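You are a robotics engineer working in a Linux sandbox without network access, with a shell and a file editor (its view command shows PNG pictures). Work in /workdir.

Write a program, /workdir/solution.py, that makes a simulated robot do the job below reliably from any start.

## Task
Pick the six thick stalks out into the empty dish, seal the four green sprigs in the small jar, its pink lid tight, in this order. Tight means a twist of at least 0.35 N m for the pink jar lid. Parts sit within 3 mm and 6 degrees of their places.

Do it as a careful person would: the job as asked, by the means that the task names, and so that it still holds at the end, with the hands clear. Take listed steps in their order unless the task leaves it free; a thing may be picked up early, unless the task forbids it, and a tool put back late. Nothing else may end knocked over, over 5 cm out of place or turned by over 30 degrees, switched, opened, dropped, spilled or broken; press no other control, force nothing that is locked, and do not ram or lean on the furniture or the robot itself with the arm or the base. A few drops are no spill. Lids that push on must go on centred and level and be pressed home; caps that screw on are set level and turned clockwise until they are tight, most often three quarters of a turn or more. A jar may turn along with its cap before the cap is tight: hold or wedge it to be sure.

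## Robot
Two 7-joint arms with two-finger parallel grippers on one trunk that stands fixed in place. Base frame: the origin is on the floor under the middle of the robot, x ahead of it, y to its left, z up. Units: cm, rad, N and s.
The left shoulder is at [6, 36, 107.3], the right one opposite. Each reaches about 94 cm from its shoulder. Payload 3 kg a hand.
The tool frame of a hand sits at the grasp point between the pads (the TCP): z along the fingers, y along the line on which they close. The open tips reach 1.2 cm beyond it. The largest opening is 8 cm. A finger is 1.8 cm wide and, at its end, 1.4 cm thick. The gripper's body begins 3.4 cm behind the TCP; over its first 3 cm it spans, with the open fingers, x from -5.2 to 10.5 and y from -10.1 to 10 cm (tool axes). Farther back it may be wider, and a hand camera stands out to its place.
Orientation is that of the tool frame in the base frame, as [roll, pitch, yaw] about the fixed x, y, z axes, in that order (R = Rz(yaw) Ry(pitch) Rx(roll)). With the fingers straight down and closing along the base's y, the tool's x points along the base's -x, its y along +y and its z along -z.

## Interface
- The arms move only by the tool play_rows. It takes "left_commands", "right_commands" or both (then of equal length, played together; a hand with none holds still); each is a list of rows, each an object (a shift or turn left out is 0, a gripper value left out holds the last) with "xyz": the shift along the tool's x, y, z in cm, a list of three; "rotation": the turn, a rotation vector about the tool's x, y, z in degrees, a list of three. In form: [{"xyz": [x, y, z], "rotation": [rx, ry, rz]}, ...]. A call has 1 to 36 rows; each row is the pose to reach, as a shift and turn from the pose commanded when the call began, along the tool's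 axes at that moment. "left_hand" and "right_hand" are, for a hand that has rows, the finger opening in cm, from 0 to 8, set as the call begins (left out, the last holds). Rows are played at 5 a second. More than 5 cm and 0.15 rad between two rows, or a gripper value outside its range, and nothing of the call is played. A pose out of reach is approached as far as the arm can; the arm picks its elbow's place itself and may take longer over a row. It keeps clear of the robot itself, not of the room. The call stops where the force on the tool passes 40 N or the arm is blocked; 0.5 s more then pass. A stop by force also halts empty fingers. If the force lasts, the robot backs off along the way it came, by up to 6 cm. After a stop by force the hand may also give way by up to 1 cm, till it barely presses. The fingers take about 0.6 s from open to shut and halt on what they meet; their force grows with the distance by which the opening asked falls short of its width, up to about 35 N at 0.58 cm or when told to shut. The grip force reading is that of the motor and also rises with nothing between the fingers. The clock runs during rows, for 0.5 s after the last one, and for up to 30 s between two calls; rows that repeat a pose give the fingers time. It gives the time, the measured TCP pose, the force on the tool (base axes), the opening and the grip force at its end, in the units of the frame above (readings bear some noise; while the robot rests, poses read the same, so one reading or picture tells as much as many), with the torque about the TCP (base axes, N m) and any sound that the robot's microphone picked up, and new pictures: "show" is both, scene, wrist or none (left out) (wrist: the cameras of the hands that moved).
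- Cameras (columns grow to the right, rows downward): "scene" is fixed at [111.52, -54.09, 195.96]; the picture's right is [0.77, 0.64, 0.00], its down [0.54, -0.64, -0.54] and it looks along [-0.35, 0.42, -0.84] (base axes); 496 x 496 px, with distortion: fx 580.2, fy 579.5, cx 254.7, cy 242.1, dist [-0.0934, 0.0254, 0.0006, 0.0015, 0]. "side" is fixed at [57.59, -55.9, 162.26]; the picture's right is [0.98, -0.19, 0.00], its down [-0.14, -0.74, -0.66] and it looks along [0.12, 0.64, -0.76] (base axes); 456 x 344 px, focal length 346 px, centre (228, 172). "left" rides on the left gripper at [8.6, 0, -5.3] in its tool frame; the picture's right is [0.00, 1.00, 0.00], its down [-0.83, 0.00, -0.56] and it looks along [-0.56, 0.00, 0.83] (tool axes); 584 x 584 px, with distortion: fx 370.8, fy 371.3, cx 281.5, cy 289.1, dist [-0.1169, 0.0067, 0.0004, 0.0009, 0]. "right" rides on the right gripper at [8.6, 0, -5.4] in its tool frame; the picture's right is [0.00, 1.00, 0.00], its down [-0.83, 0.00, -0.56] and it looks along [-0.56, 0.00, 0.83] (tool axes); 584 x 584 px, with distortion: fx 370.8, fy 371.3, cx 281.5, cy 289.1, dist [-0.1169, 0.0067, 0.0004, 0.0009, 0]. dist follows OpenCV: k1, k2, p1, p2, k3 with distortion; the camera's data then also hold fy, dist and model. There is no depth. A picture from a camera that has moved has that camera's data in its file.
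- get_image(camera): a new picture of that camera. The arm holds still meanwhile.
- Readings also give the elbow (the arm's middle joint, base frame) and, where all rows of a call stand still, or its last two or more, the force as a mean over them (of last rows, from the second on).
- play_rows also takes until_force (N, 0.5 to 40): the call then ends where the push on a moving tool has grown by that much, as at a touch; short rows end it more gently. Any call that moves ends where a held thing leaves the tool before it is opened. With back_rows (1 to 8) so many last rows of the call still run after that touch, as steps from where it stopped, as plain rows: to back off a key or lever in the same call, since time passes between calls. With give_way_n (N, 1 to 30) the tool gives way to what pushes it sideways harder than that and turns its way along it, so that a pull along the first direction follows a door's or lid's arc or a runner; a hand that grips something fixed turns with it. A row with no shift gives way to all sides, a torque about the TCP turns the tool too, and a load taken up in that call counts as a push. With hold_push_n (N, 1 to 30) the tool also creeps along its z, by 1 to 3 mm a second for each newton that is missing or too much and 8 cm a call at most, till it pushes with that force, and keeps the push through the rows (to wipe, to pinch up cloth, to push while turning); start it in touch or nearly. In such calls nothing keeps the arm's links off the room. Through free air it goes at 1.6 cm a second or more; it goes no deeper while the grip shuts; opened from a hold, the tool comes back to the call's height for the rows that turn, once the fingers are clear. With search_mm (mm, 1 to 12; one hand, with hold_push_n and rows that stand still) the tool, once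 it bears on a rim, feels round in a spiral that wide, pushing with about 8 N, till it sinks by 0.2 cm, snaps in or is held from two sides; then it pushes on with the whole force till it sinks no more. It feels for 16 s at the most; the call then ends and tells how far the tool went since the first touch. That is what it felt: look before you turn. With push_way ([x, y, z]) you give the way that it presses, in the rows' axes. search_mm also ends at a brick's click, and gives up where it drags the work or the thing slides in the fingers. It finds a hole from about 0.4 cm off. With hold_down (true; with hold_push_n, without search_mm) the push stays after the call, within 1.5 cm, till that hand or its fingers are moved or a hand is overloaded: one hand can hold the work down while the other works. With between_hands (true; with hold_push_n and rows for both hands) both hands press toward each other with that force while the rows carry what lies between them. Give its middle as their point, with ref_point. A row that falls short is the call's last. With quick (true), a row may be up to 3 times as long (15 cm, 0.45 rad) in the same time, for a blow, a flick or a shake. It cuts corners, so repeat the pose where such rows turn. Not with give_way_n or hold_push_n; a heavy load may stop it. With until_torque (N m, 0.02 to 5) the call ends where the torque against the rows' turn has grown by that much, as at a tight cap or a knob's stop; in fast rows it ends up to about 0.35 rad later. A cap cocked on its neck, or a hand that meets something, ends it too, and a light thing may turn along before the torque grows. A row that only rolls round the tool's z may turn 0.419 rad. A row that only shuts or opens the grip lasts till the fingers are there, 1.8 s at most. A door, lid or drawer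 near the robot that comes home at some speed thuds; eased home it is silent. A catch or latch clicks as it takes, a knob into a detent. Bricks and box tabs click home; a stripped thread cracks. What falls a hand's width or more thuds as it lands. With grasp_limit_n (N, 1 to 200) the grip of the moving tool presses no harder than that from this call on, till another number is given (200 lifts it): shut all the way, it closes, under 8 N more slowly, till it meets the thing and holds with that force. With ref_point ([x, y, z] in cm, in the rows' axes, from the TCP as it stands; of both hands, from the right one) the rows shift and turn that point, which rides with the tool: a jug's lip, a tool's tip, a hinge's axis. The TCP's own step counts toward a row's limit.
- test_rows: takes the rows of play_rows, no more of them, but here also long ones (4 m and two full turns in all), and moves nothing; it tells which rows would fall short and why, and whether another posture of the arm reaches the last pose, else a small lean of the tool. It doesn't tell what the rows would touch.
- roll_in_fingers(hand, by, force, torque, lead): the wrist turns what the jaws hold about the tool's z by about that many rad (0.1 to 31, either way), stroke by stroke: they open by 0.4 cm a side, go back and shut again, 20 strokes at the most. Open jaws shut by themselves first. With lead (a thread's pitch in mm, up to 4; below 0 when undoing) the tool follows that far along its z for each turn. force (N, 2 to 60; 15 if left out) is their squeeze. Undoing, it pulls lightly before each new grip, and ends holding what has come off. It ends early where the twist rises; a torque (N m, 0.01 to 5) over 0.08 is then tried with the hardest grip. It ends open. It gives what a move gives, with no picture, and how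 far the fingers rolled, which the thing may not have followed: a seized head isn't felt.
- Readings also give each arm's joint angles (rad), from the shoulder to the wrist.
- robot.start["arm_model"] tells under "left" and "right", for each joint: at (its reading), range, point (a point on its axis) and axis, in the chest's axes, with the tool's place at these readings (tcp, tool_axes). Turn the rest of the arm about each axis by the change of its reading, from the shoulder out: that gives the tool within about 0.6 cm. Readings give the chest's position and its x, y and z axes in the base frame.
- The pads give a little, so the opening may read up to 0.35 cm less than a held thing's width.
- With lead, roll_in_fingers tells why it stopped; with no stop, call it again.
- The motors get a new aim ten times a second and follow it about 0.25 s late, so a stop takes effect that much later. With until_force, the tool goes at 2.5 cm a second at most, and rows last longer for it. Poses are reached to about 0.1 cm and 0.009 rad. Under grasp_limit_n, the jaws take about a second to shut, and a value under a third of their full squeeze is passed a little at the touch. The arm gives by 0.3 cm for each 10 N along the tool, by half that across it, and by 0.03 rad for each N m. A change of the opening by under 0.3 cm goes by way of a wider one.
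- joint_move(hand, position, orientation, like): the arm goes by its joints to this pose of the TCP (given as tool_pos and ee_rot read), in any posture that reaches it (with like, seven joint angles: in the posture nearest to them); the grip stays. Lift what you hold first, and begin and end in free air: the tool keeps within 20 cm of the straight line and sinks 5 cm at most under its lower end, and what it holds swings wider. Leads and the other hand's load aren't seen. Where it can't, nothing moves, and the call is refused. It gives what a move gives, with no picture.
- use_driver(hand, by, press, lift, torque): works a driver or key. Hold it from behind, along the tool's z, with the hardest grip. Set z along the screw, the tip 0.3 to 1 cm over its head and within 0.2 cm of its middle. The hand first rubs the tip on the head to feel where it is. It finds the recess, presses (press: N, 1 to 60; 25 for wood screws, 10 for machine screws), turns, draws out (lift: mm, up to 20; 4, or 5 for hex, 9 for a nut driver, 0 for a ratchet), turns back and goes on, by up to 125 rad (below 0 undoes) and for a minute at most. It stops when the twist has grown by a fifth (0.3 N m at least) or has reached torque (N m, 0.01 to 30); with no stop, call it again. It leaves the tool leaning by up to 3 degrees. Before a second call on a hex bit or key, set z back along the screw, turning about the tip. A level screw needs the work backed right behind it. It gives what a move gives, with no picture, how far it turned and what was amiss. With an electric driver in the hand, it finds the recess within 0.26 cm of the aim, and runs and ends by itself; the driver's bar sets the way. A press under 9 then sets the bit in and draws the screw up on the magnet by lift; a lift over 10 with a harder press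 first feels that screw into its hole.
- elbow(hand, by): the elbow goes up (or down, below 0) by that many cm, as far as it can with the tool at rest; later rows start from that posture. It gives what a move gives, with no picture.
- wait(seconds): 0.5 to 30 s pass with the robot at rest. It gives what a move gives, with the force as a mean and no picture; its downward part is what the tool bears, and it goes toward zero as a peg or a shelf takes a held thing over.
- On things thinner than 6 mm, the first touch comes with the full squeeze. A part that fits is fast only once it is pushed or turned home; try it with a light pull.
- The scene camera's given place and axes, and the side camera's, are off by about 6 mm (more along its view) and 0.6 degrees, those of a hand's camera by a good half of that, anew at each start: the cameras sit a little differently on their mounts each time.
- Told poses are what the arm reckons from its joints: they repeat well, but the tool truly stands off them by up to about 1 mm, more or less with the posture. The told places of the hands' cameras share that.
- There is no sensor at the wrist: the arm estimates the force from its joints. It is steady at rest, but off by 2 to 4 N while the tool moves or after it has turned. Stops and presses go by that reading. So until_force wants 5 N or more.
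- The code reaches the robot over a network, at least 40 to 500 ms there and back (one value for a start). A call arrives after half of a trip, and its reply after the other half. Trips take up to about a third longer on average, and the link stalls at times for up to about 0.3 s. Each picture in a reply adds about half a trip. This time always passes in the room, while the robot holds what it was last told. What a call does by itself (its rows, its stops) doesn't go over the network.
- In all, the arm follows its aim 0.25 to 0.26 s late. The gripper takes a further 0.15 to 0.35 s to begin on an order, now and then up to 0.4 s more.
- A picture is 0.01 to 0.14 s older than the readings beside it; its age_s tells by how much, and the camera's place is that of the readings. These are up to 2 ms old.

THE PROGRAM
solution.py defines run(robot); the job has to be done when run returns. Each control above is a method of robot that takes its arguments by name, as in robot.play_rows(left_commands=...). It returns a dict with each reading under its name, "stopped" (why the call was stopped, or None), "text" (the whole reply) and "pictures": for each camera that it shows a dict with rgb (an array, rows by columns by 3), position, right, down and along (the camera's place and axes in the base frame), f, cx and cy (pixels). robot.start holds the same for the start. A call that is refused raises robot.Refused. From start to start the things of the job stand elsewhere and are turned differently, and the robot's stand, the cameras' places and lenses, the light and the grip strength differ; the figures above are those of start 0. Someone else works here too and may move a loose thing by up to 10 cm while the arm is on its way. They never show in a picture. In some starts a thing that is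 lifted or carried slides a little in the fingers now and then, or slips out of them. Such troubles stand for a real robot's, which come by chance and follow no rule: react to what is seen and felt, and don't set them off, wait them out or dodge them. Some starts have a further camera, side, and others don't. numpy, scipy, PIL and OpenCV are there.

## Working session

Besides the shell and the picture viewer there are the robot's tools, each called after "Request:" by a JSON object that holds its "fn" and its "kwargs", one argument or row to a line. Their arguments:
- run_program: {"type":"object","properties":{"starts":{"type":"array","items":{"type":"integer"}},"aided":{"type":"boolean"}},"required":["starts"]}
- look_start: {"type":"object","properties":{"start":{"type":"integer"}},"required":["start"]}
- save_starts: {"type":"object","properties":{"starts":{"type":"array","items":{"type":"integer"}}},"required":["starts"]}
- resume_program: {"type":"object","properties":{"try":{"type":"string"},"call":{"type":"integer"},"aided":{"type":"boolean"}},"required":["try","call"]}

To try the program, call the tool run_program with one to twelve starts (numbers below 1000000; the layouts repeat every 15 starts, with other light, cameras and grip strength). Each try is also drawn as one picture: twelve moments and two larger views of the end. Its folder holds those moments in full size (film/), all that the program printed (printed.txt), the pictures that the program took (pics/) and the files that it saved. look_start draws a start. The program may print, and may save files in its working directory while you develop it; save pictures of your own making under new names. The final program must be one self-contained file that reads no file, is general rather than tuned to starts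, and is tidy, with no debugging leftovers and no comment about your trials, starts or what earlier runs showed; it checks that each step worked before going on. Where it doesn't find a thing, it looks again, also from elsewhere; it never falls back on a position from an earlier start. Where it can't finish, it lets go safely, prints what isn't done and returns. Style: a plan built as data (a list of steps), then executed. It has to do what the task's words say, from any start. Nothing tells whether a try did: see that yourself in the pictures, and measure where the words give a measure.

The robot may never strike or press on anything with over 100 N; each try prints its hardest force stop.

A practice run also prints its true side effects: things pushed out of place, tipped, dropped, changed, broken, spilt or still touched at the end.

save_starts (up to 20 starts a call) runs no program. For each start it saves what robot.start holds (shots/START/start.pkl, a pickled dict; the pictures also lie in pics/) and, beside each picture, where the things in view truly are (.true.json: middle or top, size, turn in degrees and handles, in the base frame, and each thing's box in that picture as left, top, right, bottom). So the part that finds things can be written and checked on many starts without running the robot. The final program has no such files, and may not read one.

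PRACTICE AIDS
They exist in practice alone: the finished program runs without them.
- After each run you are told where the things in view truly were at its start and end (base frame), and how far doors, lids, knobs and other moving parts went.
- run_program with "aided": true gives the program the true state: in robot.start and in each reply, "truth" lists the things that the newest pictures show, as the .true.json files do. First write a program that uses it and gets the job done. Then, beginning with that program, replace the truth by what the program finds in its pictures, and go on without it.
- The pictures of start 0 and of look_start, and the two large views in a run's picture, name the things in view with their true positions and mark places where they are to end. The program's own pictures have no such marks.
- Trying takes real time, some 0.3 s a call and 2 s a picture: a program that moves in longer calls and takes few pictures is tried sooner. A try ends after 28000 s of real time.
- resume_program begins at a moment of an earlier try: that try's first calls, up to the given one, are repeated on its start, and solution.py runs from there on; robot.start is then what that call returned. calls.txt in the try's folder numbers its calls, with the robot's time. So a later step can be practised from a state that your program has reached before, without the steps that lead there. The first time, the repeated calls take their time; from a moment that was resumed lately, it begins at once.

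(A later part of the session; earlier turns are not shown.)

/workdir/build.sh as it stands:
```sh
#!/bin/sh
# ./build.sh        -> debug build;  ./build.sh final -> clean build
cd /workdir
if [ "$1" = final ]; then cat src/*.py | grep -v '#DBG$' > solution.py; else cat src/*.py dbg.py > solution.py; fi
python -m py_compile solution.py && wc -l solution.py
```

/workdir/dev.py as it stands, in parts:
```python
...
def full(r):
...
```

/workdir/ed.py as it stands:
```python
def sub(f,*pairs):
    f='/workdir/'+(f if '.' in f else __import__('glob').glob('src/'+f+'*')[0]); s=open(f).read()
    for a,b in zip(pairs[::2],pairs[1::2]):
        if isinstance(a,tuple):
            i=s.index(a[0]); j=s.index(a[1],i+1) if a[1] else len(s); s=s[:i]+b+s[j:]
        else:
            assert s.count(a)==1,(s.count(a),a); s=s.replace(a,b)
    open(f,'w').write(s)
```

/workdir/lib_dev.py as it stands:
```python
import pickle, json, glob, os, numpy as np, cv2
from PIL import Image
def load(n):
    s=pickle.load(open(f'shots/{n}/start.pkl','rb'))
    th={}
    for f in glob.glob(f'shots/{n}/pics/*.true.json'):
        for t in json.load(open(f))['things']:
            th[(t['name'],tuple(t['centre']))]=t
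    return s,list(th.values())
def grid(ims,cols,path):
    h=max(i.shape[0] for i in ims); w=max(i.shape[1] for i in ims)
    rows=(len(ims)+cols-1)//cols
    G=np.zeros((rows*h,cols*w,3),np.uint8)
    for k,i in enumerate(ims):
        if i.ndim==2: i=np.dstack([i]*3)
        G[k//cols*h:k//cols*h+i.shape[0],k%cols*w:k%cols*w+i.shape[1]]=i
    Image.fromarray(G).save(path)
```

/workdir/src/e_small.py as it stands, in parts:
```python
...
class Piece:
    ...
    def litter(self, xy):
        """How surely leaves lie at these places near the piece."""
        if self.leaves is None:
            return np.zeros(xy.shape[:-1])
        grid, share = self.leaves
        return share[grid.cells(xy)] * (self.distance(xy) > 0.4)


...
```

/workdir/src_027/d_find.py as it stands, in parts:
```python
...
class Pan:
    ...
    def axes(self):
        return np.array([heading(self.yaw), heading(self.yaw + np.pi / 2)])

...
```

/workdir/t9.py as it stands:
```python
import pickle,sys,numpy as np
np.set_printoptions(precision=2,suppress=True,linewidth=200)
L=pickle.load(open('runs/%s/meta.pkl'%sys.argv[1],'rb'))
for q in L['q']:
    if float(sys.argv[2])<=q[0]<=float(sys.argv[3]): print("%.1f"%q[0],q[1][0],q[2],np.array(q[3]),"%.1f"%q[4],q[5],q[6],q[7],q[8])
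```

```bash
cd /workdir && python - <<'E'
from ed import sub
sub('f','''    return replace(best, litter=piece.litter(best.place + between @ best.axes.T).mean())
''','''    best.litter = piece.litter(best.place + between @ best.axes.T).mean()
    return best
''')
E
./build.sh; (python t7b.py 0 1 2 3 4 5 6 7 > v/p1.txt 2>&1 & python t7b.py 8 9 10 11 12 13 14 > v/p2.txt 2>&1; wait); cat v/p1.txt v/p2.txt
```

```text
1855 solution.py
0 sprig [84.8 -9.1] 97 r sh0.0/0.0 sk90 lean[12. -0.] w4.2 c2.5 s0.7 tray [-4.4 -0. ]
2 stalk [33.3 44. ] 136 l sh-2.4/0.0 sk15 lean[12.  2.] w2.1 c1.8 s46.7 tray [1.56 1.56]
5 sprig [82.8  1.7] 94 l sh0.0/0.0 sk90 lean[18.  0.] w4.2 c2.3 s1.0 tray [-4.4 -0. ]
6 stalk [83.3 11.7] 53 l sh-0.8/0.0 sk-30 lean[-6.  2.] w2.9 c2.1 s0.3
6 sprig [81.4  2.6] 96 l sh0.0/0.0 sk90 lean[-12.   0.] w4.2 c2.2 s1.1 tray [-2.2 -0. ]
7 stalk [82.8  1.1] -72 l sh-0.8/0.0 sk15 lean[-23.  -5.] w2.1 c3.1 s1.1 clear sprig tray [-4.4 -0. ]
9 sprig [82.1  6.9] -55 l sh0.0/0.0 sk-15 lean[-23.  -7.] w3.7 c2.0 s1.2 tray [-3.2 -0. ]
10 stalk [86.4 12.8] -132 l sh0.8/0.0 sk-30 lean[12.  2.] w2.9 c2.4 s0.4 tray [-4.4 -0. ]
11 stalk [82.8  5.5] 82 l sh0.0/0.0 sk90 lean[-12.   0.] w7.7 c3.4 s1.1 tray [-1.2 -0. ]
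12 sprig [82.2 16.4] -108 l sh0.0/0.0 sk90 lean[0. 0.] w4.2 c2.3 s1.4
13 sprig [82.2  6.3] -73 l sh0.0/0.0 sk0 lean[-23.  -7.] w3.4 c1.8 s0.5 tray [-2.2 -0. ]
14 stalk [82.1  6.9] -117 l sh0.0/0.0 sk-45 lean[-6. -2.] w4.1 c3.0 s0.8 tray [-3.2 -0. ]
```

Request:
{"fn": "run_program", "kwargs": {
  "starts": [122,127,129,130,131,134,124,126,120,125,132,133],
  "aided": true
}}

```text
start 122: the program ran to its end; ended at 22 s after 18 calls; force stops 0; side effects: none; picture: runs/029_start122/film.png
truly, at the start (base frame, cm): empty steel dish middle [72.4, 21.7, 77.5], turned -42.0 degrees; thick stalk middle [59.8, 41.0, 76.6], turned -65.0 degrees; thick stalk middle [51.0, 26.1, 76.3], turned 139.0 degrees; thick stalk middle [70.1, 36.7, 76.3], turned -128.0 degrees; thick stalk middle [42.8, 44.1, 76.6], turned -46.0 degrees; thick stalk middle [41.0, 71.2, 76.3], turned 145.0 degrees; thick stalk middle [33.3, 44.0, 76.3], turned 136.0 degrees; sample jar middle [39.8, 63.8, 80.4], turned -50.0 degrees; green sprig middle [32.9, 71.1, 76.9], turned -38.0 degrees; green sprig middle [39.5, 51.3, 77.2], turned -167.0 degrees; green sprig middle [43.2, 33.7, 76.9], turned 24.0 degrees; green sprig middle [52.7, 55.5, 77.2], turned 131.0 degrees; pink jar lid middle [31.0, 57.1, 76.8], turned -50.0 degrees; picking tray middle [51.5, 46.2, 78.2], turned 45.0 degrees; small screw lid middle [49.5, 72.1, 76.7], turned -45.0 degrees; open packing jar middle [59.4, 71.4, 81.2], turned -30.0 degrees
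truly, at the end (base frame, cm): empty steel dish middle [72.4, 21.7, 77.5], turned -42.0 degrees; thick stalk middle [59.8, 41.0, 76.6], turned -65.0 degrees; thick stalk middle [51.0, 26.1, 76.3], turned 139.0 degrees; thick stalk middle [70.1, 36.7, 76.3], turned -128.0 degrees; thick stalk middle [42.8, 44.1, 76.6], turned -46.0 degrees; thick stalk middle [41.0, 71.2, 76.3], turned 145.0 degrees; thick stalk middle [33.3, 44.0, 76.3], turned 136.0 degrees; sample jar middle [39.8, 63.8, 80.4], turned -50.0 degrees; green sprig middle [32.9, 71.1, 76.9], turned -38.0 degrees; green sprig middle [39.5, 51.3, 77.2], turned -167.0 degrees; green sprig middle [43.2, 33.7, 76.9], turned 24.0 degrees; green sprig middle [52.7, 55.5, 77.2], turned 131.0 degrees; pink jar lid middle [31.0, 57.1, 76.8], turned -50.0 degrees
Could not find the tray: the arm fell short.
Could not find the tray: the arm fell short.
Not done: find the tray; find the things on the bench; pick the six stalks into the dish; look into the empty jar; put the four sprigs into the jar; slide the tray and the dish back; set the lid on the jar; run the lid down its thread; tighten the lid; check the closed jar; take the hands away. | real 27s cpu 0s pics 6

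start 127: the program ran to its end; ended at 1826 s after 684 calls; force stops 0; side effects: sprig on the floor; picture: runs/029_start127/film.png
truly, at the start (base frame, cm): empty steel dish middle [69.0, -26.7, 77.5], turned -91.0 degrees; thick stalk middle [63.4, -2.7, 76.6], turned -98.0 degrees; thick stalk middle [75.7, -14.8, 76.3], turned -161.0 degrees; thick stalk middle [81.9, 16.9, 76.3], turned 149.0 degrees; thick stalk middle [82.8, 1.1, 76.3], turned -72.0 degrees; thick stalk middle [66.3, 41.2, 76.3], turned -61.0 degrees; thick stalk middle [60.3, 3.0, 76.6], turned 97.0 degrees; sample jar middle [74.6, 29.7, 80.4], turned 154.0 degrees; green sprig middle [59.0, 31.0, 76.9], turned -115.0 degrees; green sprig middle [55.0, 9.3, 76.9], turned -100.0 degrees; green sprig middle [58.3, 23.7, 76.9], turned 14.0 degrees; green sprig middle [70.2, 6.7, 77.2], turned -16.0 degrees; pink jar lid middle [66.3, 27.6, 76.8], turned -83.0 degrees; picking tray middle [67.5, 6.0, 78.2], turned 0.0 degrees; small screw lid middle [86.0, 26.0, 76.7], turned -90.0 degrees; open packing jar middle [92.5, 18.5, 81.2], turned -75.0 degrees
truly, at the end (base frame, cm): empty steel dish middle [66.3, -26.6, 77.5], turned -92.0 degrees; thick stalk middle [71.0, -26.6, 76.6], turned -92.0 degrees; thick stalk middle [61.4, -26.7, 76.6], turned -89.0 degrees; thick stalk middle [68.6, -26.6, 76.6], turned 88.0 degrees; thick stalk middle [59.2, -25.3, 76.6], turned -90.0 degrees; thick stalk middle [64.2, -26.5, 76.6], turned -92.0 degrees; thick stalk middle [66.4, -26.6, 76.6], turned 88.0 degrees; sample jar middle [74.6, 29.7, 80.4], turned 154.0 degrees; green sprig middle [73.3, 30.0, 78.3], turned -88.0 degrees; green sprig middle [74.7,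 28.2, 77.4], turned 5.0 degrees; green sprig middle [75.5, 30.8, 77.4], turned -34.0 degrees; pink jar lid middle [66.3, 27.6, 76.8], turned -83.0 degrees; teapot lid middle [81.0, -58.3, 101.4], turned -80.0 degrees; teapot middle [81.0, -58.0, 95.7], turned -80.0 degrees; teacup middle [76.0, -78.0, 94.1], turned -110.0 degrees; leaf crumb middle [86.5, 62.0, 76.1], turned 30.0 degrees
 150 SETBACK the load slipped out of the fingers
 985 SETBACK the fingers did not close on a sprig alone
1253 SETBACK the fingers did not close on a sprig alone
1302 SETBACK the load slipped out of the fingers
Could not put the four sprigs into the jar: only 3 of the 4 sprigs are in place.
Not done: put the four sprigs into the jar; slide the tray and the dish back; set the lid on the jar; run the lid down its thread; tighten the lid; check the closed jar; take the hands away. | real 4652s cpu 159s pics 234

start 129: the program ran to its end; ended at 1281 s after 517 calls; force stops 0; side effects: none; picture: runs/029_start129/film.png
truly, at the start (base frame, cm): empty steel dish middle [69.7, -23.9, 77.5], turned -89.0 degrees; thick stalk middle [82.4, -4.8, 76.3], turned 64.0 degrees; thick stalk middle [62.2, 2.1, 76.6], turned 169.0 degrees; thick stalk middle [73.7, -0.9, 76.6], turned 84.0 degrees; thick stalk middle [53.9, -5.3, 76.3], turned -90.0 degrees; thick stalk middle [71.9, 14.3, 76.6], turned -52.0 degrees; thick stalk middle [63.5, -12.7, 76.3], turned 179.0 degrees; sample jar middle [66.3, 28.9, 80.4], turned 1.0 degrees; green sprig middle [56.7, 25.5, 76.9], turned -178.0 degrees; green sprig middle [76.7, 34.6, 76.9], turned 49.0 degrees; green sprig middle [53.6, 9.0, 76.9], turned 83.0 degrees; green sprig middle [82.1, 7.0, 76.9], turned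 -55.0 degrees; pink jar lid middle [58.5, 34.7, 76.8], turned -109.0 degrees; picking tray middle [67.5, 6.0, 78.2], turned 0.0 degrees; batch card middle [88.5, -25.0, 76.1], turned -87.0 degrees; small screw lid middle [86.0, 26.0, 76.7], turned -90.0 degrees
truly, at the end (base frame, cm): empty steel dish middle [69.7, -23.6, 77.5], turned -89.0 degrees; thick stalk middle [72.3, -23.4, 76.6], turned 91.0 degrees; thick stalk middle [74.0, -23.4, 76.6], turned 91.0 degrees; thick stalk middle [69.6, -23.4, 76.6], turned 91.0 degrees; thick stalk middle [65.2, -23.7, 76.6], turned -89.0 degrees; thick stalk middle [63.2, -23.9, 76.6], turned -89.0 degrees; thick stalk middle [67.5, -23.4, 76.6], turned -89.0 degrees; sample jar middle [66.7, 28.8, 80.4], turned -10.0 degrees; green sprig middle [66.2, 27.5, 77.7], turned -178.0 degrees; green sprig middle [65.5, 29.7, 77.3], turned 56.0 degrees; green sprig middle [68.0, 29.3, 77.3], turned 108.0 degrees; green sprig middle [67.0, 29.1, 79.0], turned 114.0 degrees; pink jar lid middle [66.7, 28.8, 84.3], turned -120.0 degrees; teapot lid middle [81.1, -58.3, 101.4], turned -80.0 degrees; teapot middle [81.0, -58.0, 95.7], turned -80.0 degrees; teacup middle [76.0, -78.0, 94.1], turned -110.0 degrees
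 977 SETBACK the load slipped out of the fingers
Done. | real 2237s cpu 91s pics 142

start 130: the program ran to its end; ended at 1391 s after 565 calls; force stops 0; side effects: none; picture: runs/029_start130/film.png
truly, at the start (base frame, cm): empty steel dish middle [73.7, -14.6, 77.5], turned -114.0 degrees; thick stalk middle [77.5, 16.0, 76.6], turned -98.0 degrees; thick stalk middle [73.1, 18.9, 76.6], turned 82.0 degrees; thick stalk middle [86.4, 12.8, 76.3], turned -132.0 degrees; thick stalk middle [59.0, 7.0, 76.3], turned 84.0 degrees; thick stalk middle [64.8, 8.4, 76.6], turned -100.0 degrees; thick stalk middle [77.9, 38.4, 76.3], turned -26.0 degrees; sample jar middle [75.0, 46.9, 80.4], turned 70.0 degrees; green sprig middle [84.6, 43.0, 76.9], turned -160.0 degrees; green sprig middle [86.8, 28.0, 76.9], turned 57.0 degrees; green sprig middle [76.6, 22.8, 77.2], turned -95.0 degrees; green sprig middle [72.1, 7.7, 77.2], turned -90.0 degrees; pink jar lid middle [67.8, 40.3, 76.8], turned -71.0 degrees; picking tray middle [72.5, 16.0, 78.2], turned 0.0 degrees
truly, at the end (base frame, cm): empty steel dish middle [73.7, -14.6, 77.5], turned -114.0 degrees; thick stalk middle [74.0, -14.7, 76.6], turned -113.0 degrees; thick stalk middle [67.6, -12.1, 76.6], turned 67.0 degrees; thick stalk middle [69.2, -12.6, 76.6], turned -115.0 degrees; thick stalk middle [71.6, -13.7, 76.6], turned 66.0 degrees; thick stalk middle [75.9, -15.6, 76.6], turned -114.0 degrees; thick stalk middle [70.0, -12.6, 76.6], turned -115.0 degrees; sample jar middle [75.3, 46.8, 80.4], turned 61.0 degrees; green sprig middle [74.3, 46.0, 77.9], turned -133.0 degrees; green sprig middle [76.5, 47.4, 79.1], turned 94.0 degrees; green sprig middle [74.8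, 48.1, 77.3], turned 20.0 degrees; green sprig middle [76.5, 45.9, 77.4], turned 59.0 degrees; pink jar lid middle [75.3, 46.8, 84.3], turned -80.0 degrees; teapot lid middle [86.1, -48.3, 101.4], turned -80.0 degrees; teacup middle [81.0, -68.0, 94.1], turned -110.0 degrees; teapot middle [86.0, -48.0, 95.7], turned -80.0 degrees
truly, parts that move: scale tare button slides from 0 (shut) to 2 (open) mm: -0 at the start, -0 to -0 on the way, -0 at the end
 278 SETBACK no stalk lies there
Done. | real 2791s cpu 93s pics 167

start 131: the program ran to its end; ended at 1532 s after 556 calls; force stops 0; side effects: none; picture: runs/029_start131/film.png
truly, at the start (base frame, cm): empty steel dish middle [66.6, -26.6, 77.5], turned 85.0 degrees; thick stalk middle [82.8, 5.5, 76.3], turned 82.0 degrees; thick stalk middle [66.3, 4.8, 76.6], turned -35.0 degrees; thick stalk middle [73.1, -2.2, 76.6], turned -76.0 degrees; thick stalk middle [67.5, -13.1, 76.3], turned -180.0 degrees; thick stalk middle [74.8, 10.8, 76.6], turned 103.0 degrees; thick stalk middle [66.4, 14.9, 76.6], turned 53.0 degrees; sample jar middle [77.1, 30.1, 80.4], turned 103.0 degrees; green sprig middle [75.2, 37.4, 76.9], turned 110.0 degrees; green sprig middle [53.7, 3.6, 76.9], turned -179.0 degrees; green sprig middle [77.9, -12.7, 76.9], turned -29.0 degrees; green sprig middle [61.2, -0.5, 77.2], turned 159.0 degrees; pink jar lid middle [62.2, 33.3, 76.8], turned -97.0 degrees; picking tray middle [67.5, 6.0, 78.2], turned 0.0 degrees; small screw lid middle [86.0, 26.0, 76.7], turned -90.0 degrees; open packing jar middle [92.5, 18.5, 81.2], turned -75.0 degrees
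truly, at the end (base frame, cm): empty steel dish middle [66.6, -26.6, 77.5], turned 85.0 degrees; thick stalk middle [60.3, -26.0, 76.6], turned 85.0 degrees; thick stalk middle [64.4, -26.5, 76.6], turned -95.0 degrees; thick stalk middle [71.8, -27.1, 76.6], turned -96.0 degrees; thick stalk middle [62.2, -26.4, 76.6], turned -94.0 degrees; thick stalk middle [66.7, -26.7, 76.6], turned 86.0 degrees; thick stalk middle [68.4, -26.9, 76.6], turned 85.0 degrees; sample jar middle [76.9, 29.5, 80.4], turned 88.0 degrees; green sprig middle [75.5, 28.8, 77.9], turned 63.0 degrees; green sprig middle [76.8, 30.9, 78.8], turned 179.0 degrees; green sprig middle [77.8, 29.8, 77.3], turned -175.0 degrees; green sprig middle [77.7, 28.2, 78.8], turned -150.0 degrees; pink jar lid middle [76.9, 29.5, 84.3], turned -106.0 degrees; teapot lid middle [81.1, -58.3, 101.4], turned -80.0 degrees; teapot middle [81.0, -58.0, 95.7], turned -80.0 degrees; teacup middle [76.0, -78.0, 94.1], turned -110.0 degrees
1128 SETBACK the fingers did not close on a sprig alone
Done. | real 3119s cpu 83s pics 157

start 134: the program ran to its end; ended at 1188 s after 446 calls; force stops 0; side effects: none; picture: runs/029_start134/film.png
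truly, at the start (base frame, cm): empty steel dish middle [65.6, -22.0, 77.5], turned -91.0 degrees; thick stalk middle [78.3, 27.8, 76.3], turned -77.0 degrees; thick stalk middle [66.3, 4.8, 76.6], turned -35.0 degrees; thick stalk middle [81.9, 16.4, 76.3], turned -95.0 degrees; thick stalk middle [80.5, -1.9, 76.3], turned 94.0 degrees; thick stalk middle [82.1, 6.9, 76.3], turned -117.0 degrees; thick stalk middle [66.1, 38.3, 76.3], turned 41.0 degrees; sample jar middle [73.0, 29.5, 80.4], turned -90.0 degrees; green sprig middle [76.8, 42.0, 76.9], turned -67.0 degrees; green sprig middle [85.4, 34.2, 76.9], turned -162.0 degrees; green sprig middle [54.7, -8.4, 76.9], turned -88.0 degrees; green sprig middle [59.1, 39.7, 76.9], turned -146.0 degrees; pink jar lid middle [62.0, 30.0, 76.8], turned -90.0 degrees; picking tray middle [67.5, 6.0, 78.2], turned 0.0 degrees
truly, at the end (base frame, cm): empty steel dish middle [65.6, -22.0, 77.5], turned -91.0 degrees; thick stalk middle [63.6, -20.7, 76.6], turned -91.0 degrees; thick stalk middle [65.8, -21.8, 76.6], turned -91.0 degrees; thick stalk middle [68.0, -22.0, 76.6], turned 89.0 degrees; thick stalk middle [70.1, -21.8, 76.6], turned 86.0 degrees; thick stalk middle [59.1, -21.4, 76.6], turned -92.0 degrees; thick stalk middle [61.3, -20.7, 76.6], turned -91.0 degrees; sample jar middle [73.3, 29.4, 80.4], turned -107.0 degrees; green sprig middle [71.9, 28.9, 77.4], turned -68.0 degrees; green sprig middle [72.8, 30.7, 79.0], turned -160.0 degrees; green sprig middle [74.0, 28.3, 78.1], turned -70.0 degrees; green sprig middle [74.4, 30.3, 77.3], turned 144.0 degrees; pink jar lid middle [73.3, 29.4, 84.3], turned -115.0 degrees; teapot lid middle [81.1, -58.3, 101.4], turned -80.0 degrees; teapot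 middle [81.0, -58.0, 95.7], turned -80.0 degrees; teacup middle [76.0, -78.0, 94.1], turned -110.0 degrees
truly, parts that move: scale tare button slides from 0 (shut) to 2 (open) mm: -0 at the start, -0 to -0 on the way, -0 at the end
Done. | real 1795s cpu 72s pics 122

start 124: the program ran to its end; ended at 2034 s after 758 calls; force stops 0; side effects: none; picture: runs/029_start124/film.png
truly, at the start (base frame, cm): empty steel dish middle [68.8, -22.2, 77.5], turned -101.0 degrees; thick stalk middle [54.3, 5.5, 76.3], turned 75.0 degrees; thick stalk middle [69.7, 6.1, 76.6], turned -80.0 degrees; thick stalk middle [73.3, -3.4, 76.6], turned -81.0 degrees; thick stalk middle [68.8, 15.6, 76.6], turned -97.0 degrees; thick stalk middle [76.0, 37.3, 76.3], turned -17.0 degrees; thick stalk middle [56.5, 26.1, 76.3], turned 75.0 degrees; sample jar middle [73.4, 30.4, 80.4], turned -77.0 degrees; green sprig middle [74.7, 13.4, 77.2], turned 67.0 degrees; green sprig middle [82.1, 6.4, 76.9], turned 169.0 degrees; green sprig middle [82.7, 15.1, 76.9], turned -53.0 degrees; green sprig middle [65.6, -2.9, 77.2], turned 95.0 degrees; pink jar lid middle [65.1, 28.5, 76.8], turned -77.0 degrees; picking tray middle [67.5, 6.0, 78.2], turned 0.0 degrees; batch card middle [88.5, -25.0, 76.1], turned -87.0 degrees
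truly, at the end (base frame, cm): empty steel dish middle [69.2, -22.2, 77.5], turned -100.0 degrees; thick stalk middle [62.7, -4.0, 76.9], turned 130.0 degrees; thick stalk middle [73.9, -22.9, 76.6], turned -100.0 degrees; thick stalk middle [71.6, -22.5, 76.6], turned 79.0 degrees; thick stalk middle [67.5, -21.8, 76.6], turned -106.0 degrees; thick stalk middle [64.4, -21.5, 76.6], turned -100.0 degrees; thick stalk middle [66.9, -20.7, 76.6], turned 76.0 degrees; sample jar middle [62.3, 40.1, 80.4], turned -71.0 degrees; green sprig middle [78.0, 12.5, 77.2], turned 58.0 degrees; green sprig middle [82.1, 6.4, 76.9], turned 169.0 degrees; green sprig middle [82.7, 15.1, 76.9], turned -53.0 degrees; green sprig middle [66.9, -2.7, 77.2], turned 86.0 degrees; pink jar lid middle [65.1, 28.5, 76.8], turned -77.0 degrees; picking tray middle [69.8, 5.9, 78.2], turned -5.0 degrees; teapot lid middle [81.0, -58.3, 101.4], turned -80.0 degrees; tea scoop middle [94.5, 0.0, 77.7], turned -8.0 degrees
 292 SETBACK the load slipped out of the fingers
 945 SETBACK no stalk lies there
 996 SETBACK no stalk lies there
1255 SETBACK the fingers did not close on a stalk alone
1283 SETBACK no stalk lies there
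1371 SETBACK no stalk lies there
1396 SETBACK no stalk lies there
1421 SETBACK no stalk lies there
Not done: pick the six stalks into the dish; look into the empty jar; put the four sprigs into the jar; slide the tray and the dish back; set the lid on the jar; run the lid down its thread; tighten the lid; check the closed jar; take the hands away. | real 5411s cpu 165s pics 283

start 126: the program ran to its end; ended at 1614 s after 601 calls; force stops 1, the hardest at 40 N; side effects: sprig on the floor; picture: runs/029_start126/film.png
truly, at the start (base frame, cm): empty steel dish middle [69.5, -22.3, 77.5], turned -79.0 degrees; thick stalk middle [62.1, 16.8, 76.6], turned -33.0 degrees; thick stalk middle [69.6, -0.8, 76.6], turned 1.0 degrees; thick stalk middle [83.3, 11.7, 76.3], turned 53.0 degrees; thick stalk middle [72.4, -4.6, 76.6], turned 163.0 degrees; thick stalk middle [78.4, 30.2, 76.3], turned -116.0 degrees; thick stalk middle [57.1, 24.8, 76.3], turned -161.0 degrees; sample jar middle [74.7, 40.9, 80.4], turned 95.0 degrees; green sprig middle [53.8, 5.4, 76.9], turned 106.0 degrees; green sprig middle [61.0, 39.1, 76.9], turned -126.0 degrees; green sprig middle [53.7, 13.2, 76.9], turned 102.0 degrees; green sprig middle [81.4, 2.6, 76.9], turned 96.0 degrees; pink jar lid middle [63.0, 30.9, 76.8], turned -87.0 degrees; picking tray middle [67.5, 6.0, 78.2], turned 0.0 degrees
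truly, at the end (base frame, cm): empty steel dish middle [66.3, -22.9, 77.5], turned -79.0 degrees; thick stalk middle [72.6, -21.9, 76.9], turned -86.0 degrees; thick stalk middle [71.3, -22.0, 76.6], turned 100.0 degrees; thick stalk middle [66.3, -20.3, 76.6], turned -35.0 degrees; thick stalk middle [62.1, -27.7, 76.6], turned -10.0 degrees; thick stalk middle [63.8, -22.3, 76.6], turned 146.0 degrees; thick stalk middle [61.7, -23.8, 76.6], turned 147.0 degrees; sample jar middle [74.7, 40.9, 80.4], turned 95.0 degrees; green sprig middle [38.7, -26.6, 1.0], turned 114.0 degrees; green sprig middle [73.3, 41.4, 77.4], turned -109.0 degrees; green sprig middle [75.8, 41.8, 77.4], turned -39.0 degrees; green sprig middle [74.7, 39.7, 77.6], turned 37.0 degrees; pink jar lid middle [63.0, 30.9, 76.8], turned -87.0 degrees; teapot lid middle [81.0, -58.3, 101.4], turned -80.0 degrees; teapot middle [81.0, -58.0, 95.7], turned -80.0 degrees; teacup middle [76.0, -78.0, 94.1], turned -110.0 degrees
1068 SETBACK stopped in row 1 (left hand): the force on the tool passed its limit at 40 N (the readings are fr
Could not put the four sprigs into the jar: only 3 of the 4 sprigs are in place.
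Not done: put the four sprigs into the jar; slide the tray and the dish back; set the lid on the jar; run the lid down its thread; tighten the lid; check the closed jar; take the hands away. | real 3523s cpu 139s pics 205

start 120: the program ran to its end; ended at 2015 s after 770 calls; force stops 0; side effects: none; picture: runs/029_start120/film.png
truly, at the start (base frame, cm): empty steel dish middle [75.3, -23.3, 77.5], turned -89.0 degrees; thick stalk middle [74.1, 11.9, 76.6], turned 74.0 degrees; thick stalk middle [78.0, -12.1, 76.3], turned 4.0 degrees; thick stalk middle [76.3, 1.7, 76.6], turned -40.0 degrees; thick stalk middle [67.3, -1.8, 76.6], turned -82.0 degrees; thick stalk middle [59.1, 4.4, 76.3], turned 91.0 degrees; thick stalk middle [67.5, 13.2, 76.6], turned -54.0 degrees; sample jar middle [78.9, 33.7, 80.4], turned 0.0 degrees; green sprig middle [74.6, 26.0, 76.9], turned 98.0 degrees; green sprig middle [69.2, 40.3, 76.9], turned 121.0 degrees; green sprig middle [84.8, -9.1, 76.9], turned 97.0 degrees; green sprig middle [60.6, -12.0, 76.9], turned -14.0 degrees; pink jar lid middle [64.7, 29.5, 76.8], turned -74.0 degrees; picking tray middle [72.5, 6.0, 78.2], turned 0.0 degrees
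truly, at the end (base frame, cm): empty steel dish middle [75.2, -23.7, 77.5], turned -90.0 degrees; thick stalk middle [75.0, -23.7, 76.6], turned 90.0 degrees; thick stalk middle [72.6, -23.8, 76.6], turned 90.0 degrees; thick stalk middle [79.6, -23.8, 76.6], turned -90.0 degrees; thick stalk middle [77.5, -23.8, 76.6], turned -90.0 degrees; thick stalk middle [70.3, -23.8, 76.6], turned 90.0 degrees; thick stalk middle [81.3, -1.5, 76.9], turned 91.0 degrees; sample jar middle [78.9, 33.7, 80.4], turned 0.0 degrees; green sprig middle [74.6, 26.0, 76.9], turned 98.0 degrees; green sprig middle [69.2, 40.3, 76.9], turned 121.0 degrees; green sprig middle [84.8, -9.1, 76.9], turned 97.0 degrees; green sprig middle [60.6, -12.0, 76.9], turned -14.0 degrees; pink jar lid middle [64.7, 29.5, 76.8], turned -74.0 degrees; picking tray middle [72.6, 6.6, 78.2], turned 3.0 degrees; small screw lid middle [91.0, 26.0, 76.7], turned -90.0 degrees; open packing jar middle [97.5, 18.5, 81.2], turned -75.0 degrees
 529 SETBACK the load slipped out of the fingers
 848 SETBACK no stalk lies there
1057 SETBACK the fingers did not close on a stalk alone
1179 SETBACK there is no room for the hand at a stalk
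1204 SETBACK there is no room for the hand at a stalk
1423 SETBACK there is no room for the hand at a stalk
1456 SETBACK no stalk lies there
1487 SETBACK there is no room for the hand at a stalk
Not done: pick the six stalks into the dish; look into the empty jar; put the four sprigs into the jar; slide the tray and the dish back; set the lid on the jar; run the lid down its thread; tighten the lid; check the closed jar; take the hands away. | real 5542s cpu 172s pics 280

start 125: the program ran to its end; ended at 1116 s after 467 calls; force stops 0; side effects: none; picture: runs/029_start125/film.png
truly, at the start (base frame, cm): empty steel dish middle [69.0, -22.3, 77.5], turned 97.0 degrees; thick stalk middle [79.4, 28.3, 76.3], turned -100.0 degrees; thick stalk middle [65.1, 26.2, 76.3], turned -161.0 degrees; thick stalk middle [71.0, -3.0, 76.6], turned 40.0 degrees; thick stalk middle [62.6, 0.9, 76.6], turned -107.0 degrees; thick stalk middle [70.5, 3.2, 76.6], turned 18.0 degrees; thick stalk middle [54.6, 12.8, 76.3], turned -107.0 degrees; sample jar middle [81.6, 37.7, 80.4], turned -6.0 degrees; green sprig middle [71.9, 26.4, 76.9], turned -142.0 degrees; green sprig middle [83.9, 13.1, 76.9], turned 171.0 degrees; green sprig middle [58.2, 26.7, 76.9], turned 69.0 degrees; green sprig middle [82.8, 1.7, 76.9], turned 94.0 degrees; pink jar lid middle [64.2, 33.9, 76.8], turned -97.0 degrees; picking tray middle [67.5, 6.0, 78.2], turned 0.0 degrees; batch card middle [88.5, -25.0, 76.1], turned -87.0 degrees; teapot lid middle [81.0, -58.3, 101.4], turned -80.0 degrees
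truly, at the end (base frame, cm): empty steel dish middle [69.0, -22.3, 77.5], turned 97.0 degrees; thick stalk middle [64.2, -21.2, 76.6], turned 50.0 degrees; thick stalk middle [68.5, -22.6, 76.6], turned 96.0 degrees; thick stalk middle [71.4, -22.1, 76.6], turned 96.0 degrees; thick stalk middle [76.6, -21.3, 76.6], turned -84.0 degrees; thick stalk middle [73.5, -21.9, 76.6], turned 96.0 degrees; thick stalk middle [65.2, -22.0, 76.6], turned 51.0 degrees; sample jar middle [82.5, 36.8, 80.4], turned -15.0 degrees; green sprig middle [83.6, 35.9, 77.3], turned -122.0 degrees; green sprig middle [81.8, 36.1, 78.4], turned -132.0 degrees; green sprig middle [81.5, 37.9, 77.4], turned 38.0 degrees; green sprig middle [83.5, 37.9, 79.0], turned 140.0 degrees; pink jar lid middle [82.5, 36.8, 84.3], turned -106.0 degrees; teapot lid middle [81.0, -58.3, 101.4], turned -80.0 degrees; teapot middle [81.0, -58.0, 95.7], turned -80.0 degrees; teacup middle [76.0, -78.0, 94.1], turned -110.0 degrees
truly, parts that move: scale tare button slides from 0 (shut) to 2 (open) mm: -0 at the start, -0 to -0 on the way, -0 at the end; scale power button slides from 0 (shut) to 2 (open) mm: -0 at the start, -0 to -0 on the way, -0 at the end
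Done. | real 1924s cpu 58s pics 128

start 132: the program ran to its end; ended at 1421 s after 565 calls; force stops 0; side effects: none; picture: runs/029_start132/film.png
truly, at the start (base frame, cm): empty steel dish middle [70.1, -24.2, 77.5], turned 117.0 degrees; thick stalk middle [69.2, 27.3, 76.3], turned -37.0 degrees; thick stalk middle [53.6, 23.5, 76.3], turned -109.0 degrees; thick stalk middle [71.0, -3.0, 76.6], turned 40.0 degrees; thick stalk middle [63.0, 0.5, 76.6], turned 104.0 degrees; thick stalk middle [54.8, -5.1, 76.3], turned 103.0 degrees; thick stalk middle [54.0, 5.1, 76.3], turned -107.0 degrees; sample jar middle [72.2, 35.8, 80.4], turned 33.0 degrees; green sprig middle [83.2, 34.4, 76.9], turned -53.0 degrees; green sprig middle [82.2, 16.4, 76.9], turned -108.0 degrees; green sprig middle [73.7, 3.0, 77.2], turned 114.0 degrees; green sprig middle [72.3, 15.0, 77.2], turned -162.0 degrees; pink jar lid middle [60.7, 31.3, 76.8], turned -114.0 degrees; picking tray middle [67.5, 6.0, 78.2], turned 0.0 degrees
truly, at the end (base frame, cm): empty steel dish middle [70.1, -24.2, 77.5], turned 117.0 degrees; thick stalk middle [68.5, -24.2, 76.6], turned 141.0 degrees; thick stalk middle [66.0, -25.6, 76.6], turned -42.0 degrees; thick stalk middle [65.8, -27.7, 76.6], turned 137.0 degrees; thick stalk middle [76.1, -21.3, 76.6], turned 116.0 degrees; thick stalk middle [74.2, -22.2, 76.6], turned 117.0 degrees; thick stalk middle [72.2, -23.1, 76.6], turned -63.0 degrees; sample jar middle [72.5, 35.7, 80.4], turned 11.0 degrees; green sprig middle [72.8, 34.3, 77.6], turned -169.0 degrees; green sprig middle [71.0, 35.9, 77.7], turned 78.0 degrees; green sprig middle [72.8, 36.1, 79.1], turned 160.0 degrees; green sprig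 middle [73.4, 36.8, 77.3], turned 148.0 degrees; pink jar lid middle [72.5, 35.7, 84.3], turned -127.0 degrees; teapot lid middle [81.0, -58.3, 101.4], turned -80.0 degrees; teapot middle [81.0, -58.0, 95.7], turned -80.0 degrees; teacup middle [76.0, -78.0, 94.1], turned -110.0 degrees
truly, parts that move: scale tare button slides from 0 (shut) to 2 (open) mm: -0 at the start, -0 to -0 on the way, -0 at the end
 665 SETBACK the fingers did not close on a stalk alone
Done. | real 3070s cpu 64s pics 158

start 133: the program ran to its end; ended at 1364 s after 505 calls; force stops 1, the hardest at 40 N; side effects: none; picture: runs/029_start133/film.png
truly, at the start (base frame, cm): empty steel dish middle [69.0, -22.2, 77.5], turned -88.0 degrees; thick stalk middle [82.6, 14.8, 76.3], turned -114.0 degrees; thick stalk middle [58.1, 27.2, 76.3], turned 124.0 degrees; thick stalk middle [71.2, -5.6, 76.6], turned 161.0 degrees; thick stalk middle [55.1, -10.3, 76.3], turned -90.0 degrees; thick stalk middle [54.1, 7.1, 76.3], turned 72.0 degrees; thick stalk middle [73.3, 8.0, 76.6], turned -123.0 degrees; sample jar middle [76.1, 43.3, 80.4], turned -87.0 degrees; green sprig middle [70.9, 14.9, 77.2], turned -19.0 degrees; green sprig middle [61.8, -1.0, 77.2], turned -61.0 degrees; green sprig middle [82.2, 6.3, 76.9], turned -73.0 degrees; green sprig middle [65.7, 5.9, 77.2], turned 5.0 degrees; pink jar lid middle [67.8, 31.1, 76.8], turned -63.0 degrees; picking tray middle [67.5, 6.0, 78.2], turned 0.0 degrees; batch card middle [88.5, -25.0, 76.1], turned -87.0 degrees; teapot lid middle [81.1, -58.3, 101.4], turned -80.0 degrees
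truly, at the end (base frame, cm): empty steel dish middle [69.0, -22.1, 77.5], turned -88.0 degrees; thick stalk middle [64.9, -21.4, 77.1], turned 47.0 degrees; thick stalk middle [66.7, -21.3, 76.6], turned 92.0 degrees; thick stalk middle [73.4, -22.3, 76.6], turned 91.0 degrees; thick stalk middle [68.9, -22.2, 76.6], turned -88.0 degrees; thick stalk middle [64.2, -22.4, 76.6], turned 92.0 degrees; thick stalk middle [71.0, -22.3, 76.6], turned -91.0 degrees; sample jar middle [76.7, 43.2, 80.4], turned -115.0 degrees; green sprig middle [77.2, 42.3, 77.3], turned -14.0 degrees; green sprig middle [77.5, 44.0, 79.3], turned -95.0 degrees; green sprig middle [75.4, 43.3, 78.5], turned -70.0 degrees; green sprig middle [77.5, 44.2, 77.4], turned 163.0 degrees; pink jar lid middle [76.7, 43.2, 84.3], turned -76.0 degrees; teapot lid middle [81.1, -58.3, 101.4], turned -80.0 degrees; teapot middle [81.0, -58.0, 95.7], turned -80.0 degrees; teacup middle [76.0, -78.0, 94.1], turned -110.0 degrees
truly, parts that move: scale tare button slides from 0 (shut) to 2 (open) mm: -0 at the start, -0 to -0 on the way, -0 at the end
 145 SETBACK stopped in row 1 (right hand): the force on the tool passed its limit at 40 N (the readings are f
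 427 SETBACK no stalk lies there
Done. | real 2269s cpu 83s pics 149
```

```bash
cd /workdir
cat runs/029_start122/log.txt | cut -c1-250| head -8; python t9.py 029_start122 0 30; echo; sed 's/([^)]*)//g' runs/029_start126/log.txt | awk '$1>1000 && $1<1100' | cut -c1-200; python t9.py 029_start126 1055 1075; echo;  sed 's/([^)]*)//g' runs/029_start127/log.txt | awk '($1>930 && $1<1010) || ($1>1180 && $1<1330)' | cut -c1-160
```

```text
   8 TEXT left left hand out of reach, approached as far as the arm can: row 4 (row 4: the arm would meet the other arm; short by 0.4 cm and 0.0 rad) find_tray run
Could not find the tray: the arm fell short.
  19 TEXT left left hand out of reach, approached as far as the arm can: row 4 (row 4: the arm would meet the other arm; short by 0.5 cm and 0.0 rad) find_tray run
Could not find the tray: the arm fell short.
Not done: find the tray; find the things on the bench; pick the six stalks into the dish; look into the empty jar; put the four sprigs into the jar; slide the tray and the dish back; set the lid on the jar; run the lid down its thread; tighten the li
2.6 l [ 45.5   50.35 120.29] [ 0.02 -0.35 -0.31  2.05 -0.09  1.59  0.09] 21.1 [-0.6, -0.2, -0.9] 8.0 travel find_tray
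4.7 l [ 53.94  37.65 120.24] [ 0.16 -0.14 -0.18  1.86 -0.02  1.6   0.02] 16.6 [0.0, 1.5, 1.0] 8.0 travel find_tray
6.9 l [ 59.74  24.57 120.33] [ 0.27  0.08 -0.06  1.59 -0.    1.64 -0.  ] 11.0 [-0.5, 0.2, -0.4] 8.0 travel find_tray
8.7 l [ 61.51  15.64 120.28] [ 0.34  0.23  0.02  1.4  -0.01  1.69  0.01] 7.6 [-1.2, 0.6, -0.1] 8.0 travel find_tray
9.6 l [ 61.5   15.69 120.33] [ 0.34  0.23  0.02  1.41 -0.    1.68  0.01] 7.6 [0.0, 1.4, 0.0] 8.0 move let_go
10.4 r [ 55.71   1.91 108.94] [ 0.58  0.22  0.08  1.73 -0.02  1.19  0.66] 13.8 [-0.3, -1.2, 0.7] 8.0 move let_go
13.6 l [ 45.56  50.5  120.16] [ 0.05 -0.34 -0.34  2.05 -0.09  1.59  0.09] 21.1 [-1.0, 0.7, 0.2] 8.0 travel find_tray
15.9 l [ 53.96  37.62 120.3 ] [ 0.19 -0.14 -0.2   1.85 -0.03  1.61  0.02] 16.6 [-1.2, -0.6, -0.2] 8.0 travel find_tray
18.2 l [ 59.77  24.58 120.34] [ 0.29  0.08 -0.09  1.59  0.01  1.64 -0.01] 11.0 [-1.7, 0.1, -1.5] 8.0 travel find_tray
19.9 l [ 61.49  15.85 120.29] [ 0.36  0.23 -0.01  1.4   0.    1.69  0.  ] 7.6 [-2.0, 1.7, 0.7] 8.0 travel find_tray
20.8 l [ 61.48  15.82 120.36] [ 0.36  0.23 -0.01  1.4   0.01  1.69  0.  ] 7.6 [-2.0, 0.9, 1.0] 8.0 move let_go
21.7 r [ 55.7    1.92 108.95] [ 0.58  0.22  0.08  1.73 -0.02  1.19  0.66] 13.8 [0.5, 0.8, -0.4] 8.0 move let_go

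1005 jar [74.73 40.89] 0.21 err [ 0.03 -0.01]
1014 jar [74.77 40.97] 0.21 err [0.07 0.07]
1014   jar change 8.21 False
1014 PIECE 3 sp0.89@53.8,5.4
1024    tray [67.77  5.91] 0.03 0.77
1024   sight sp0.90@53.6,5.5
1024   plan l sh0.0/0.0 sk90 lean[0. 0.] w4.2 c1.7
1024 remedy [3.2 0. ] [0. 0.] False [0. 0.] 1.02
1024 slide tray [3.2 0. ] 0.45
1047   sight sp0.90@53.6,5.5
1047   plan l sh0.0/0.0 sk0 lean[0. 0.] w3.4 c0.2
1057   sight sp0.88@53.6,5.3
1066   touch 0.10
1068 STOP left stopped in row 1 : the force on the tool passed its limit at 40 N ; the commanded pose is now the measured one [53.55  5.46 77.18] 1.90
1068 SETBACK stopped in row 1 : the force on the tool passed its limit at 40 N ; the commanded pose is now the measured one
1084 search [53.84  5.37] 0 
1088 TEXT left heard: thud, thud, thud go look
1057.0 l [53.56  5.45 83.  ] [-0.5   0.89  1.1   2.08 -1.07  0.9  -0.18] 24.2 [1.1, -0.1, 0.5] 3.38 move lower
1059.8 l [53.55  5.48 79.6 ] [-0.45  0.94  1.02  2.06 -1.13  0.86 -0.16] 23.8 [-0.4, 0.0, 0.8] 3.38 move lower
1066.0 l [53.56  5.46 77.23] [-0.41  0.97  0.97  2.04 -1.16  0.83 -0.14] 23.4 [-1.3, -0.8, -0.2] 3.38 move feel_down
1067.0 l [53.56  5.46 77.23] [-0.41  0.97  0.97  2.04 -1.16  0.83 -0.14] 23.4 [-1.6, -0.8, -0.2] 3.38 move pick
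1068.9 l [53.5   5.52 77.23] [-0.41  0.97  0.97  2.04 -1.16  0.83 -0.14] 23.4 [-0.2, -0.7, -1.3] 1.9 grip pick
1071.0 l [53.48  5.6  90.01] [-0.59  0.77  1.24  2.1  -0.92  0.97 -0.26] 24.2 [-1.0, -0.6, -2.3] 1.9 move let_go

 936 PIECE 0 sp1.00@71.2,-0.7
 953   sight sp0.89@71.8,-0.5
 953   plan l sh0.0/0.0 sk0 lean[0. 0.] w3.4 c0.2
 970   sight sp0.88@71.5,-0.3
 979   touch 0.12
 985   width 0.19 litter 0.00
 985 SETBACK the fingers did not close on a sprig alone
1007 search [71.21 -0.75] 1 sp0.89@74.8,-0.5 sp0.86@70.8,6.5
1007 PIECE 0 sp0.89@58.2,23.6
1181 jar [74.61 29.56] 0.39 err [ 0.01 -0.14]
1190   sight sp0.92@59.0,31.0
1190   plan l sh0.0/0.0 sk0 lean[0. 0.] w3.4 c0.0
1197   sight sp0.92@59.0,31.0
1205   touch 0.16
1210   width 1.91 litter 0.00
1214 jar [74.57 29.52] 0.30 err [-0.03 -0.18]
1223 jar [74.57 29.52] 0.29 err [-0.03 -0.18]
1223   jar change 7.06 False
1223 PIECE 3 sp0.86@71.1,6.1
1232   sight sp0.91@70.7,6.3
1232   plan l sh0.0/0.0 sk0 lean[0. 0.] w3.4 c0.0
1239   sight sp0.91@70.6,6.4
1248   touch 0.14
1253   width 0.18 litter 0.00
1253 SETBACK the fingers did not close on a sprig alone
1267 search [71.09  6.09] 1 sp0.90@72.8,3.2
1267 PIECE 3 sp0.90@72.8,3.2
1275   sight sp0.92@72.8,3.2
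1275   plan l sh0.0/0.0 sk0 lean[0. 0.] w3.4 c0.2
1286   sight sp0.90@72.6,3.0
1295   touch 0.14
1299   width 2.01 litter 0.00
1302 STOP left stopped in row 5 : the held thing left the tool; the commanded pose is now the measured one [72.82  3.05 89.78] 1.16
1302 TEXT left heard: thud go look
1302 SETBACK the load slipped out of the fingers
1304 TEXT left heard: thud, thud let_go bring
1315 search [72.82  3.05] 0 
```

```bash
cd /workdir && awk '($1>930 && $1<1010) || ($1>1222 && $1<1330)' runs/029_start127/log.txt | grep sight; cat > t25.py <<'E'
from dev import *
import sys
# pick pictures: RUN:time ...
ims=[]
for a in sys.argv[1:]:
    r,t=a.split(':'); L=full(r); P=L['pics']
    i=[i for i,p in enumerate(P) if p['tags'][0]=='pick' and p['clock']<float(t)][-1]
    im=L['view'](i).rgb[110:500,95:475].copy(); cv2.putText(im,a,(3,14),0,.5,(0,255,255)); ims.append(im)
grid(ims,4,'v/a.png')
E
python t25.py 029_start127:985 029_start127:1253 029_start127:1299 029_start131:1128 029_start129:977 029_start132:665 029_start133:145 029_start124:1255; python t9.py 029_start127 978 988;  python t9.py 029_start127 1247 1256; python t9.py 029_start127 1294 1303;  python t9.py 029_start133 140 148; awk '$1>950 && $1<1000' runs/029_start129/log.txt | cut -c1-150
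```

```text
 953   sight sp0.89@71.8,-0.5(0.1,-0.11,0)
 970   sight sp0.88@71.5,-0.3(-0.2,-0.20,0)
1232   sight sp0.91@70.7,6.3(-0.1,-0.12,0)
1239   sight sp0.91@70.6,6.4(-0.2,-0.10,-2)
1275   sight sp0.92@72.8,3.2(-0.1,0.02,-1)
1286   sight sp0.90@72.6,3.0(-0.4,0.03,3)
979.7 l [71.87 -0.46 77.51] [-0.01  1.27  0.85  1.15 -0.94  1.1   0.06] 4.9 [1.1, 0.2, -1.8] 3.42 move feel_down
980.5 l [71.88 -0.47 77.51] [-0.01  1.27  0.85  1.15 -0.94  1.1   0.06] 4.9 [1.0, 0.5, 0.1] 3.42 move pick
985.4 l [71.86 -0.46 77.51] [-0.01  1.27  0.85  1.16 -0.94  1.1   0.06] 4.9 [1.2, 0.3, 0.5] 0.19 grip pick
987.5 l [71.87 -0.37 89.93] [-0.06  1.09  0.95  1.2  -0.86  1.25  0.04] 5.4 [-0.3, -0.4, -3.1] 0.2 move let_go
1248.2 l [70.76  6.21 77.53] [-0.21  1.19  0.88  1.41 -0.99  1.03  0.61] 8.9 [1.5, -0.9, 1.0] 3.41 move feel_down
1249.1 l [70.76  6.2  77.54] [-0.21  1.19  0.88  1.41 -0.99  1.03  0.61] 8.9 [0.9, -0.8, 0.5] 3.41 move pick
1253.2 l [70.83  6.31 77.52] [-0.21  1.19  0.88  1.41 -0.99  1.02  0.6 ] 8.9 [0.7, -0.4, 0.6] 0.18 grip pick
1255.3 l [70.72  6.28 89.88] [-0.28  1.    1.    1.46 -0.87  1.17  0.57] 9.5 [0.2, -0.5, 0.1] 0.2 move let_go
1295.2 l [72.87  3.08 77.53] [-0.17  1.4   1.09  1.19 -1.2   1.21 -1.68] 5.6 [-0.7, 0.5, -1.4] 3.4 move feel_down
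1296.0 l [72.87  3.07 77.52] [-0.17  1.4   1.09  1.19 -1.21  1.21 -1.68] 5.6 [-1.4, 0.7, 0.3] 3.39 move pick
1299.5 l [72.87  3.07 77.52] [-0.17  1.4   1.09  1.19 -1.21  1.21 -1.67] 5.6 [-0.1, 0.7, 0.4] 2.01 grip pick
1301.2 l [72.88  3.18 82.43] [-0.2   1.31  1.12  1.23 -1.16  1.25 -1.67] 6.1 [-1.5, 0.0, -1.6] 2.01 move pick
1302.8 l [72.82  3.05 89.78] [-0.23  1.22  1.19  1.24 -1.11  1.35 -1.67] 6.1 [-1.5, -0.7, -2.4] 1.16 travel go
142.5 r [ 54.97 -11.23  77.31] [ 0.13  0.56  0.29  2.22 -0.2   0.34 -0.97] 25.9 [-0.2, -1.9, -0.9] 1.56 move feel_down
143.5 r [ 54.97 -11.23  77.31] [ 0.13  0.56  0.29  2.22 -0.2   0.34 -0.97] 25.9 [0.3, -2.0, -0.6] 1.56 move pick
145.3 r [ 54.94 -11.24  77.31] [ 0.13  0.56  0.29  2.22 -0.2   0.34 -0.97] 25.9 [1.2, -2.5, -1.0] 1.09 grip pick
147.5 r [ 55.03 -11.23  90.08] [ 0.01  0.26  0.44  2.26 -0.04  0.6  -1.06] 26.9 [1.2, -1.5, -1.2] 1.29 move let_go
 959   sight sp0.91@81.9,7.0(-0.1,-0.19,1)
 968   touch -0.11
 972   width 2.44 litter 0.00
 977 STOP left stopped in row 11 (left hand): the held thing left the tool; the commanded pose is now the measured one [74.45 19.12 92.01] 1.65
 977 TEXT left heard: thud go look
 977 SETBACK the load slipped out of the fingers
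 989 search [74.45 19.12] 1 sp0.91@79.0,22.1(0.0,0.10,3)
 989 PIECE 3 sp0.91@79.0,22.1(0.0,0.10,3)
 991 jar [66.36 28.97] 0.37 err [0.06 0.07]
 999    tray [63.6   6.57] -2.66 0.80
 999   sight sp0.91@79.1,22.1(0.0,0.00,4)
 999   plan l sh0.0/0.0 sk15 lean[0. 0.] w3.1 c1.2
```

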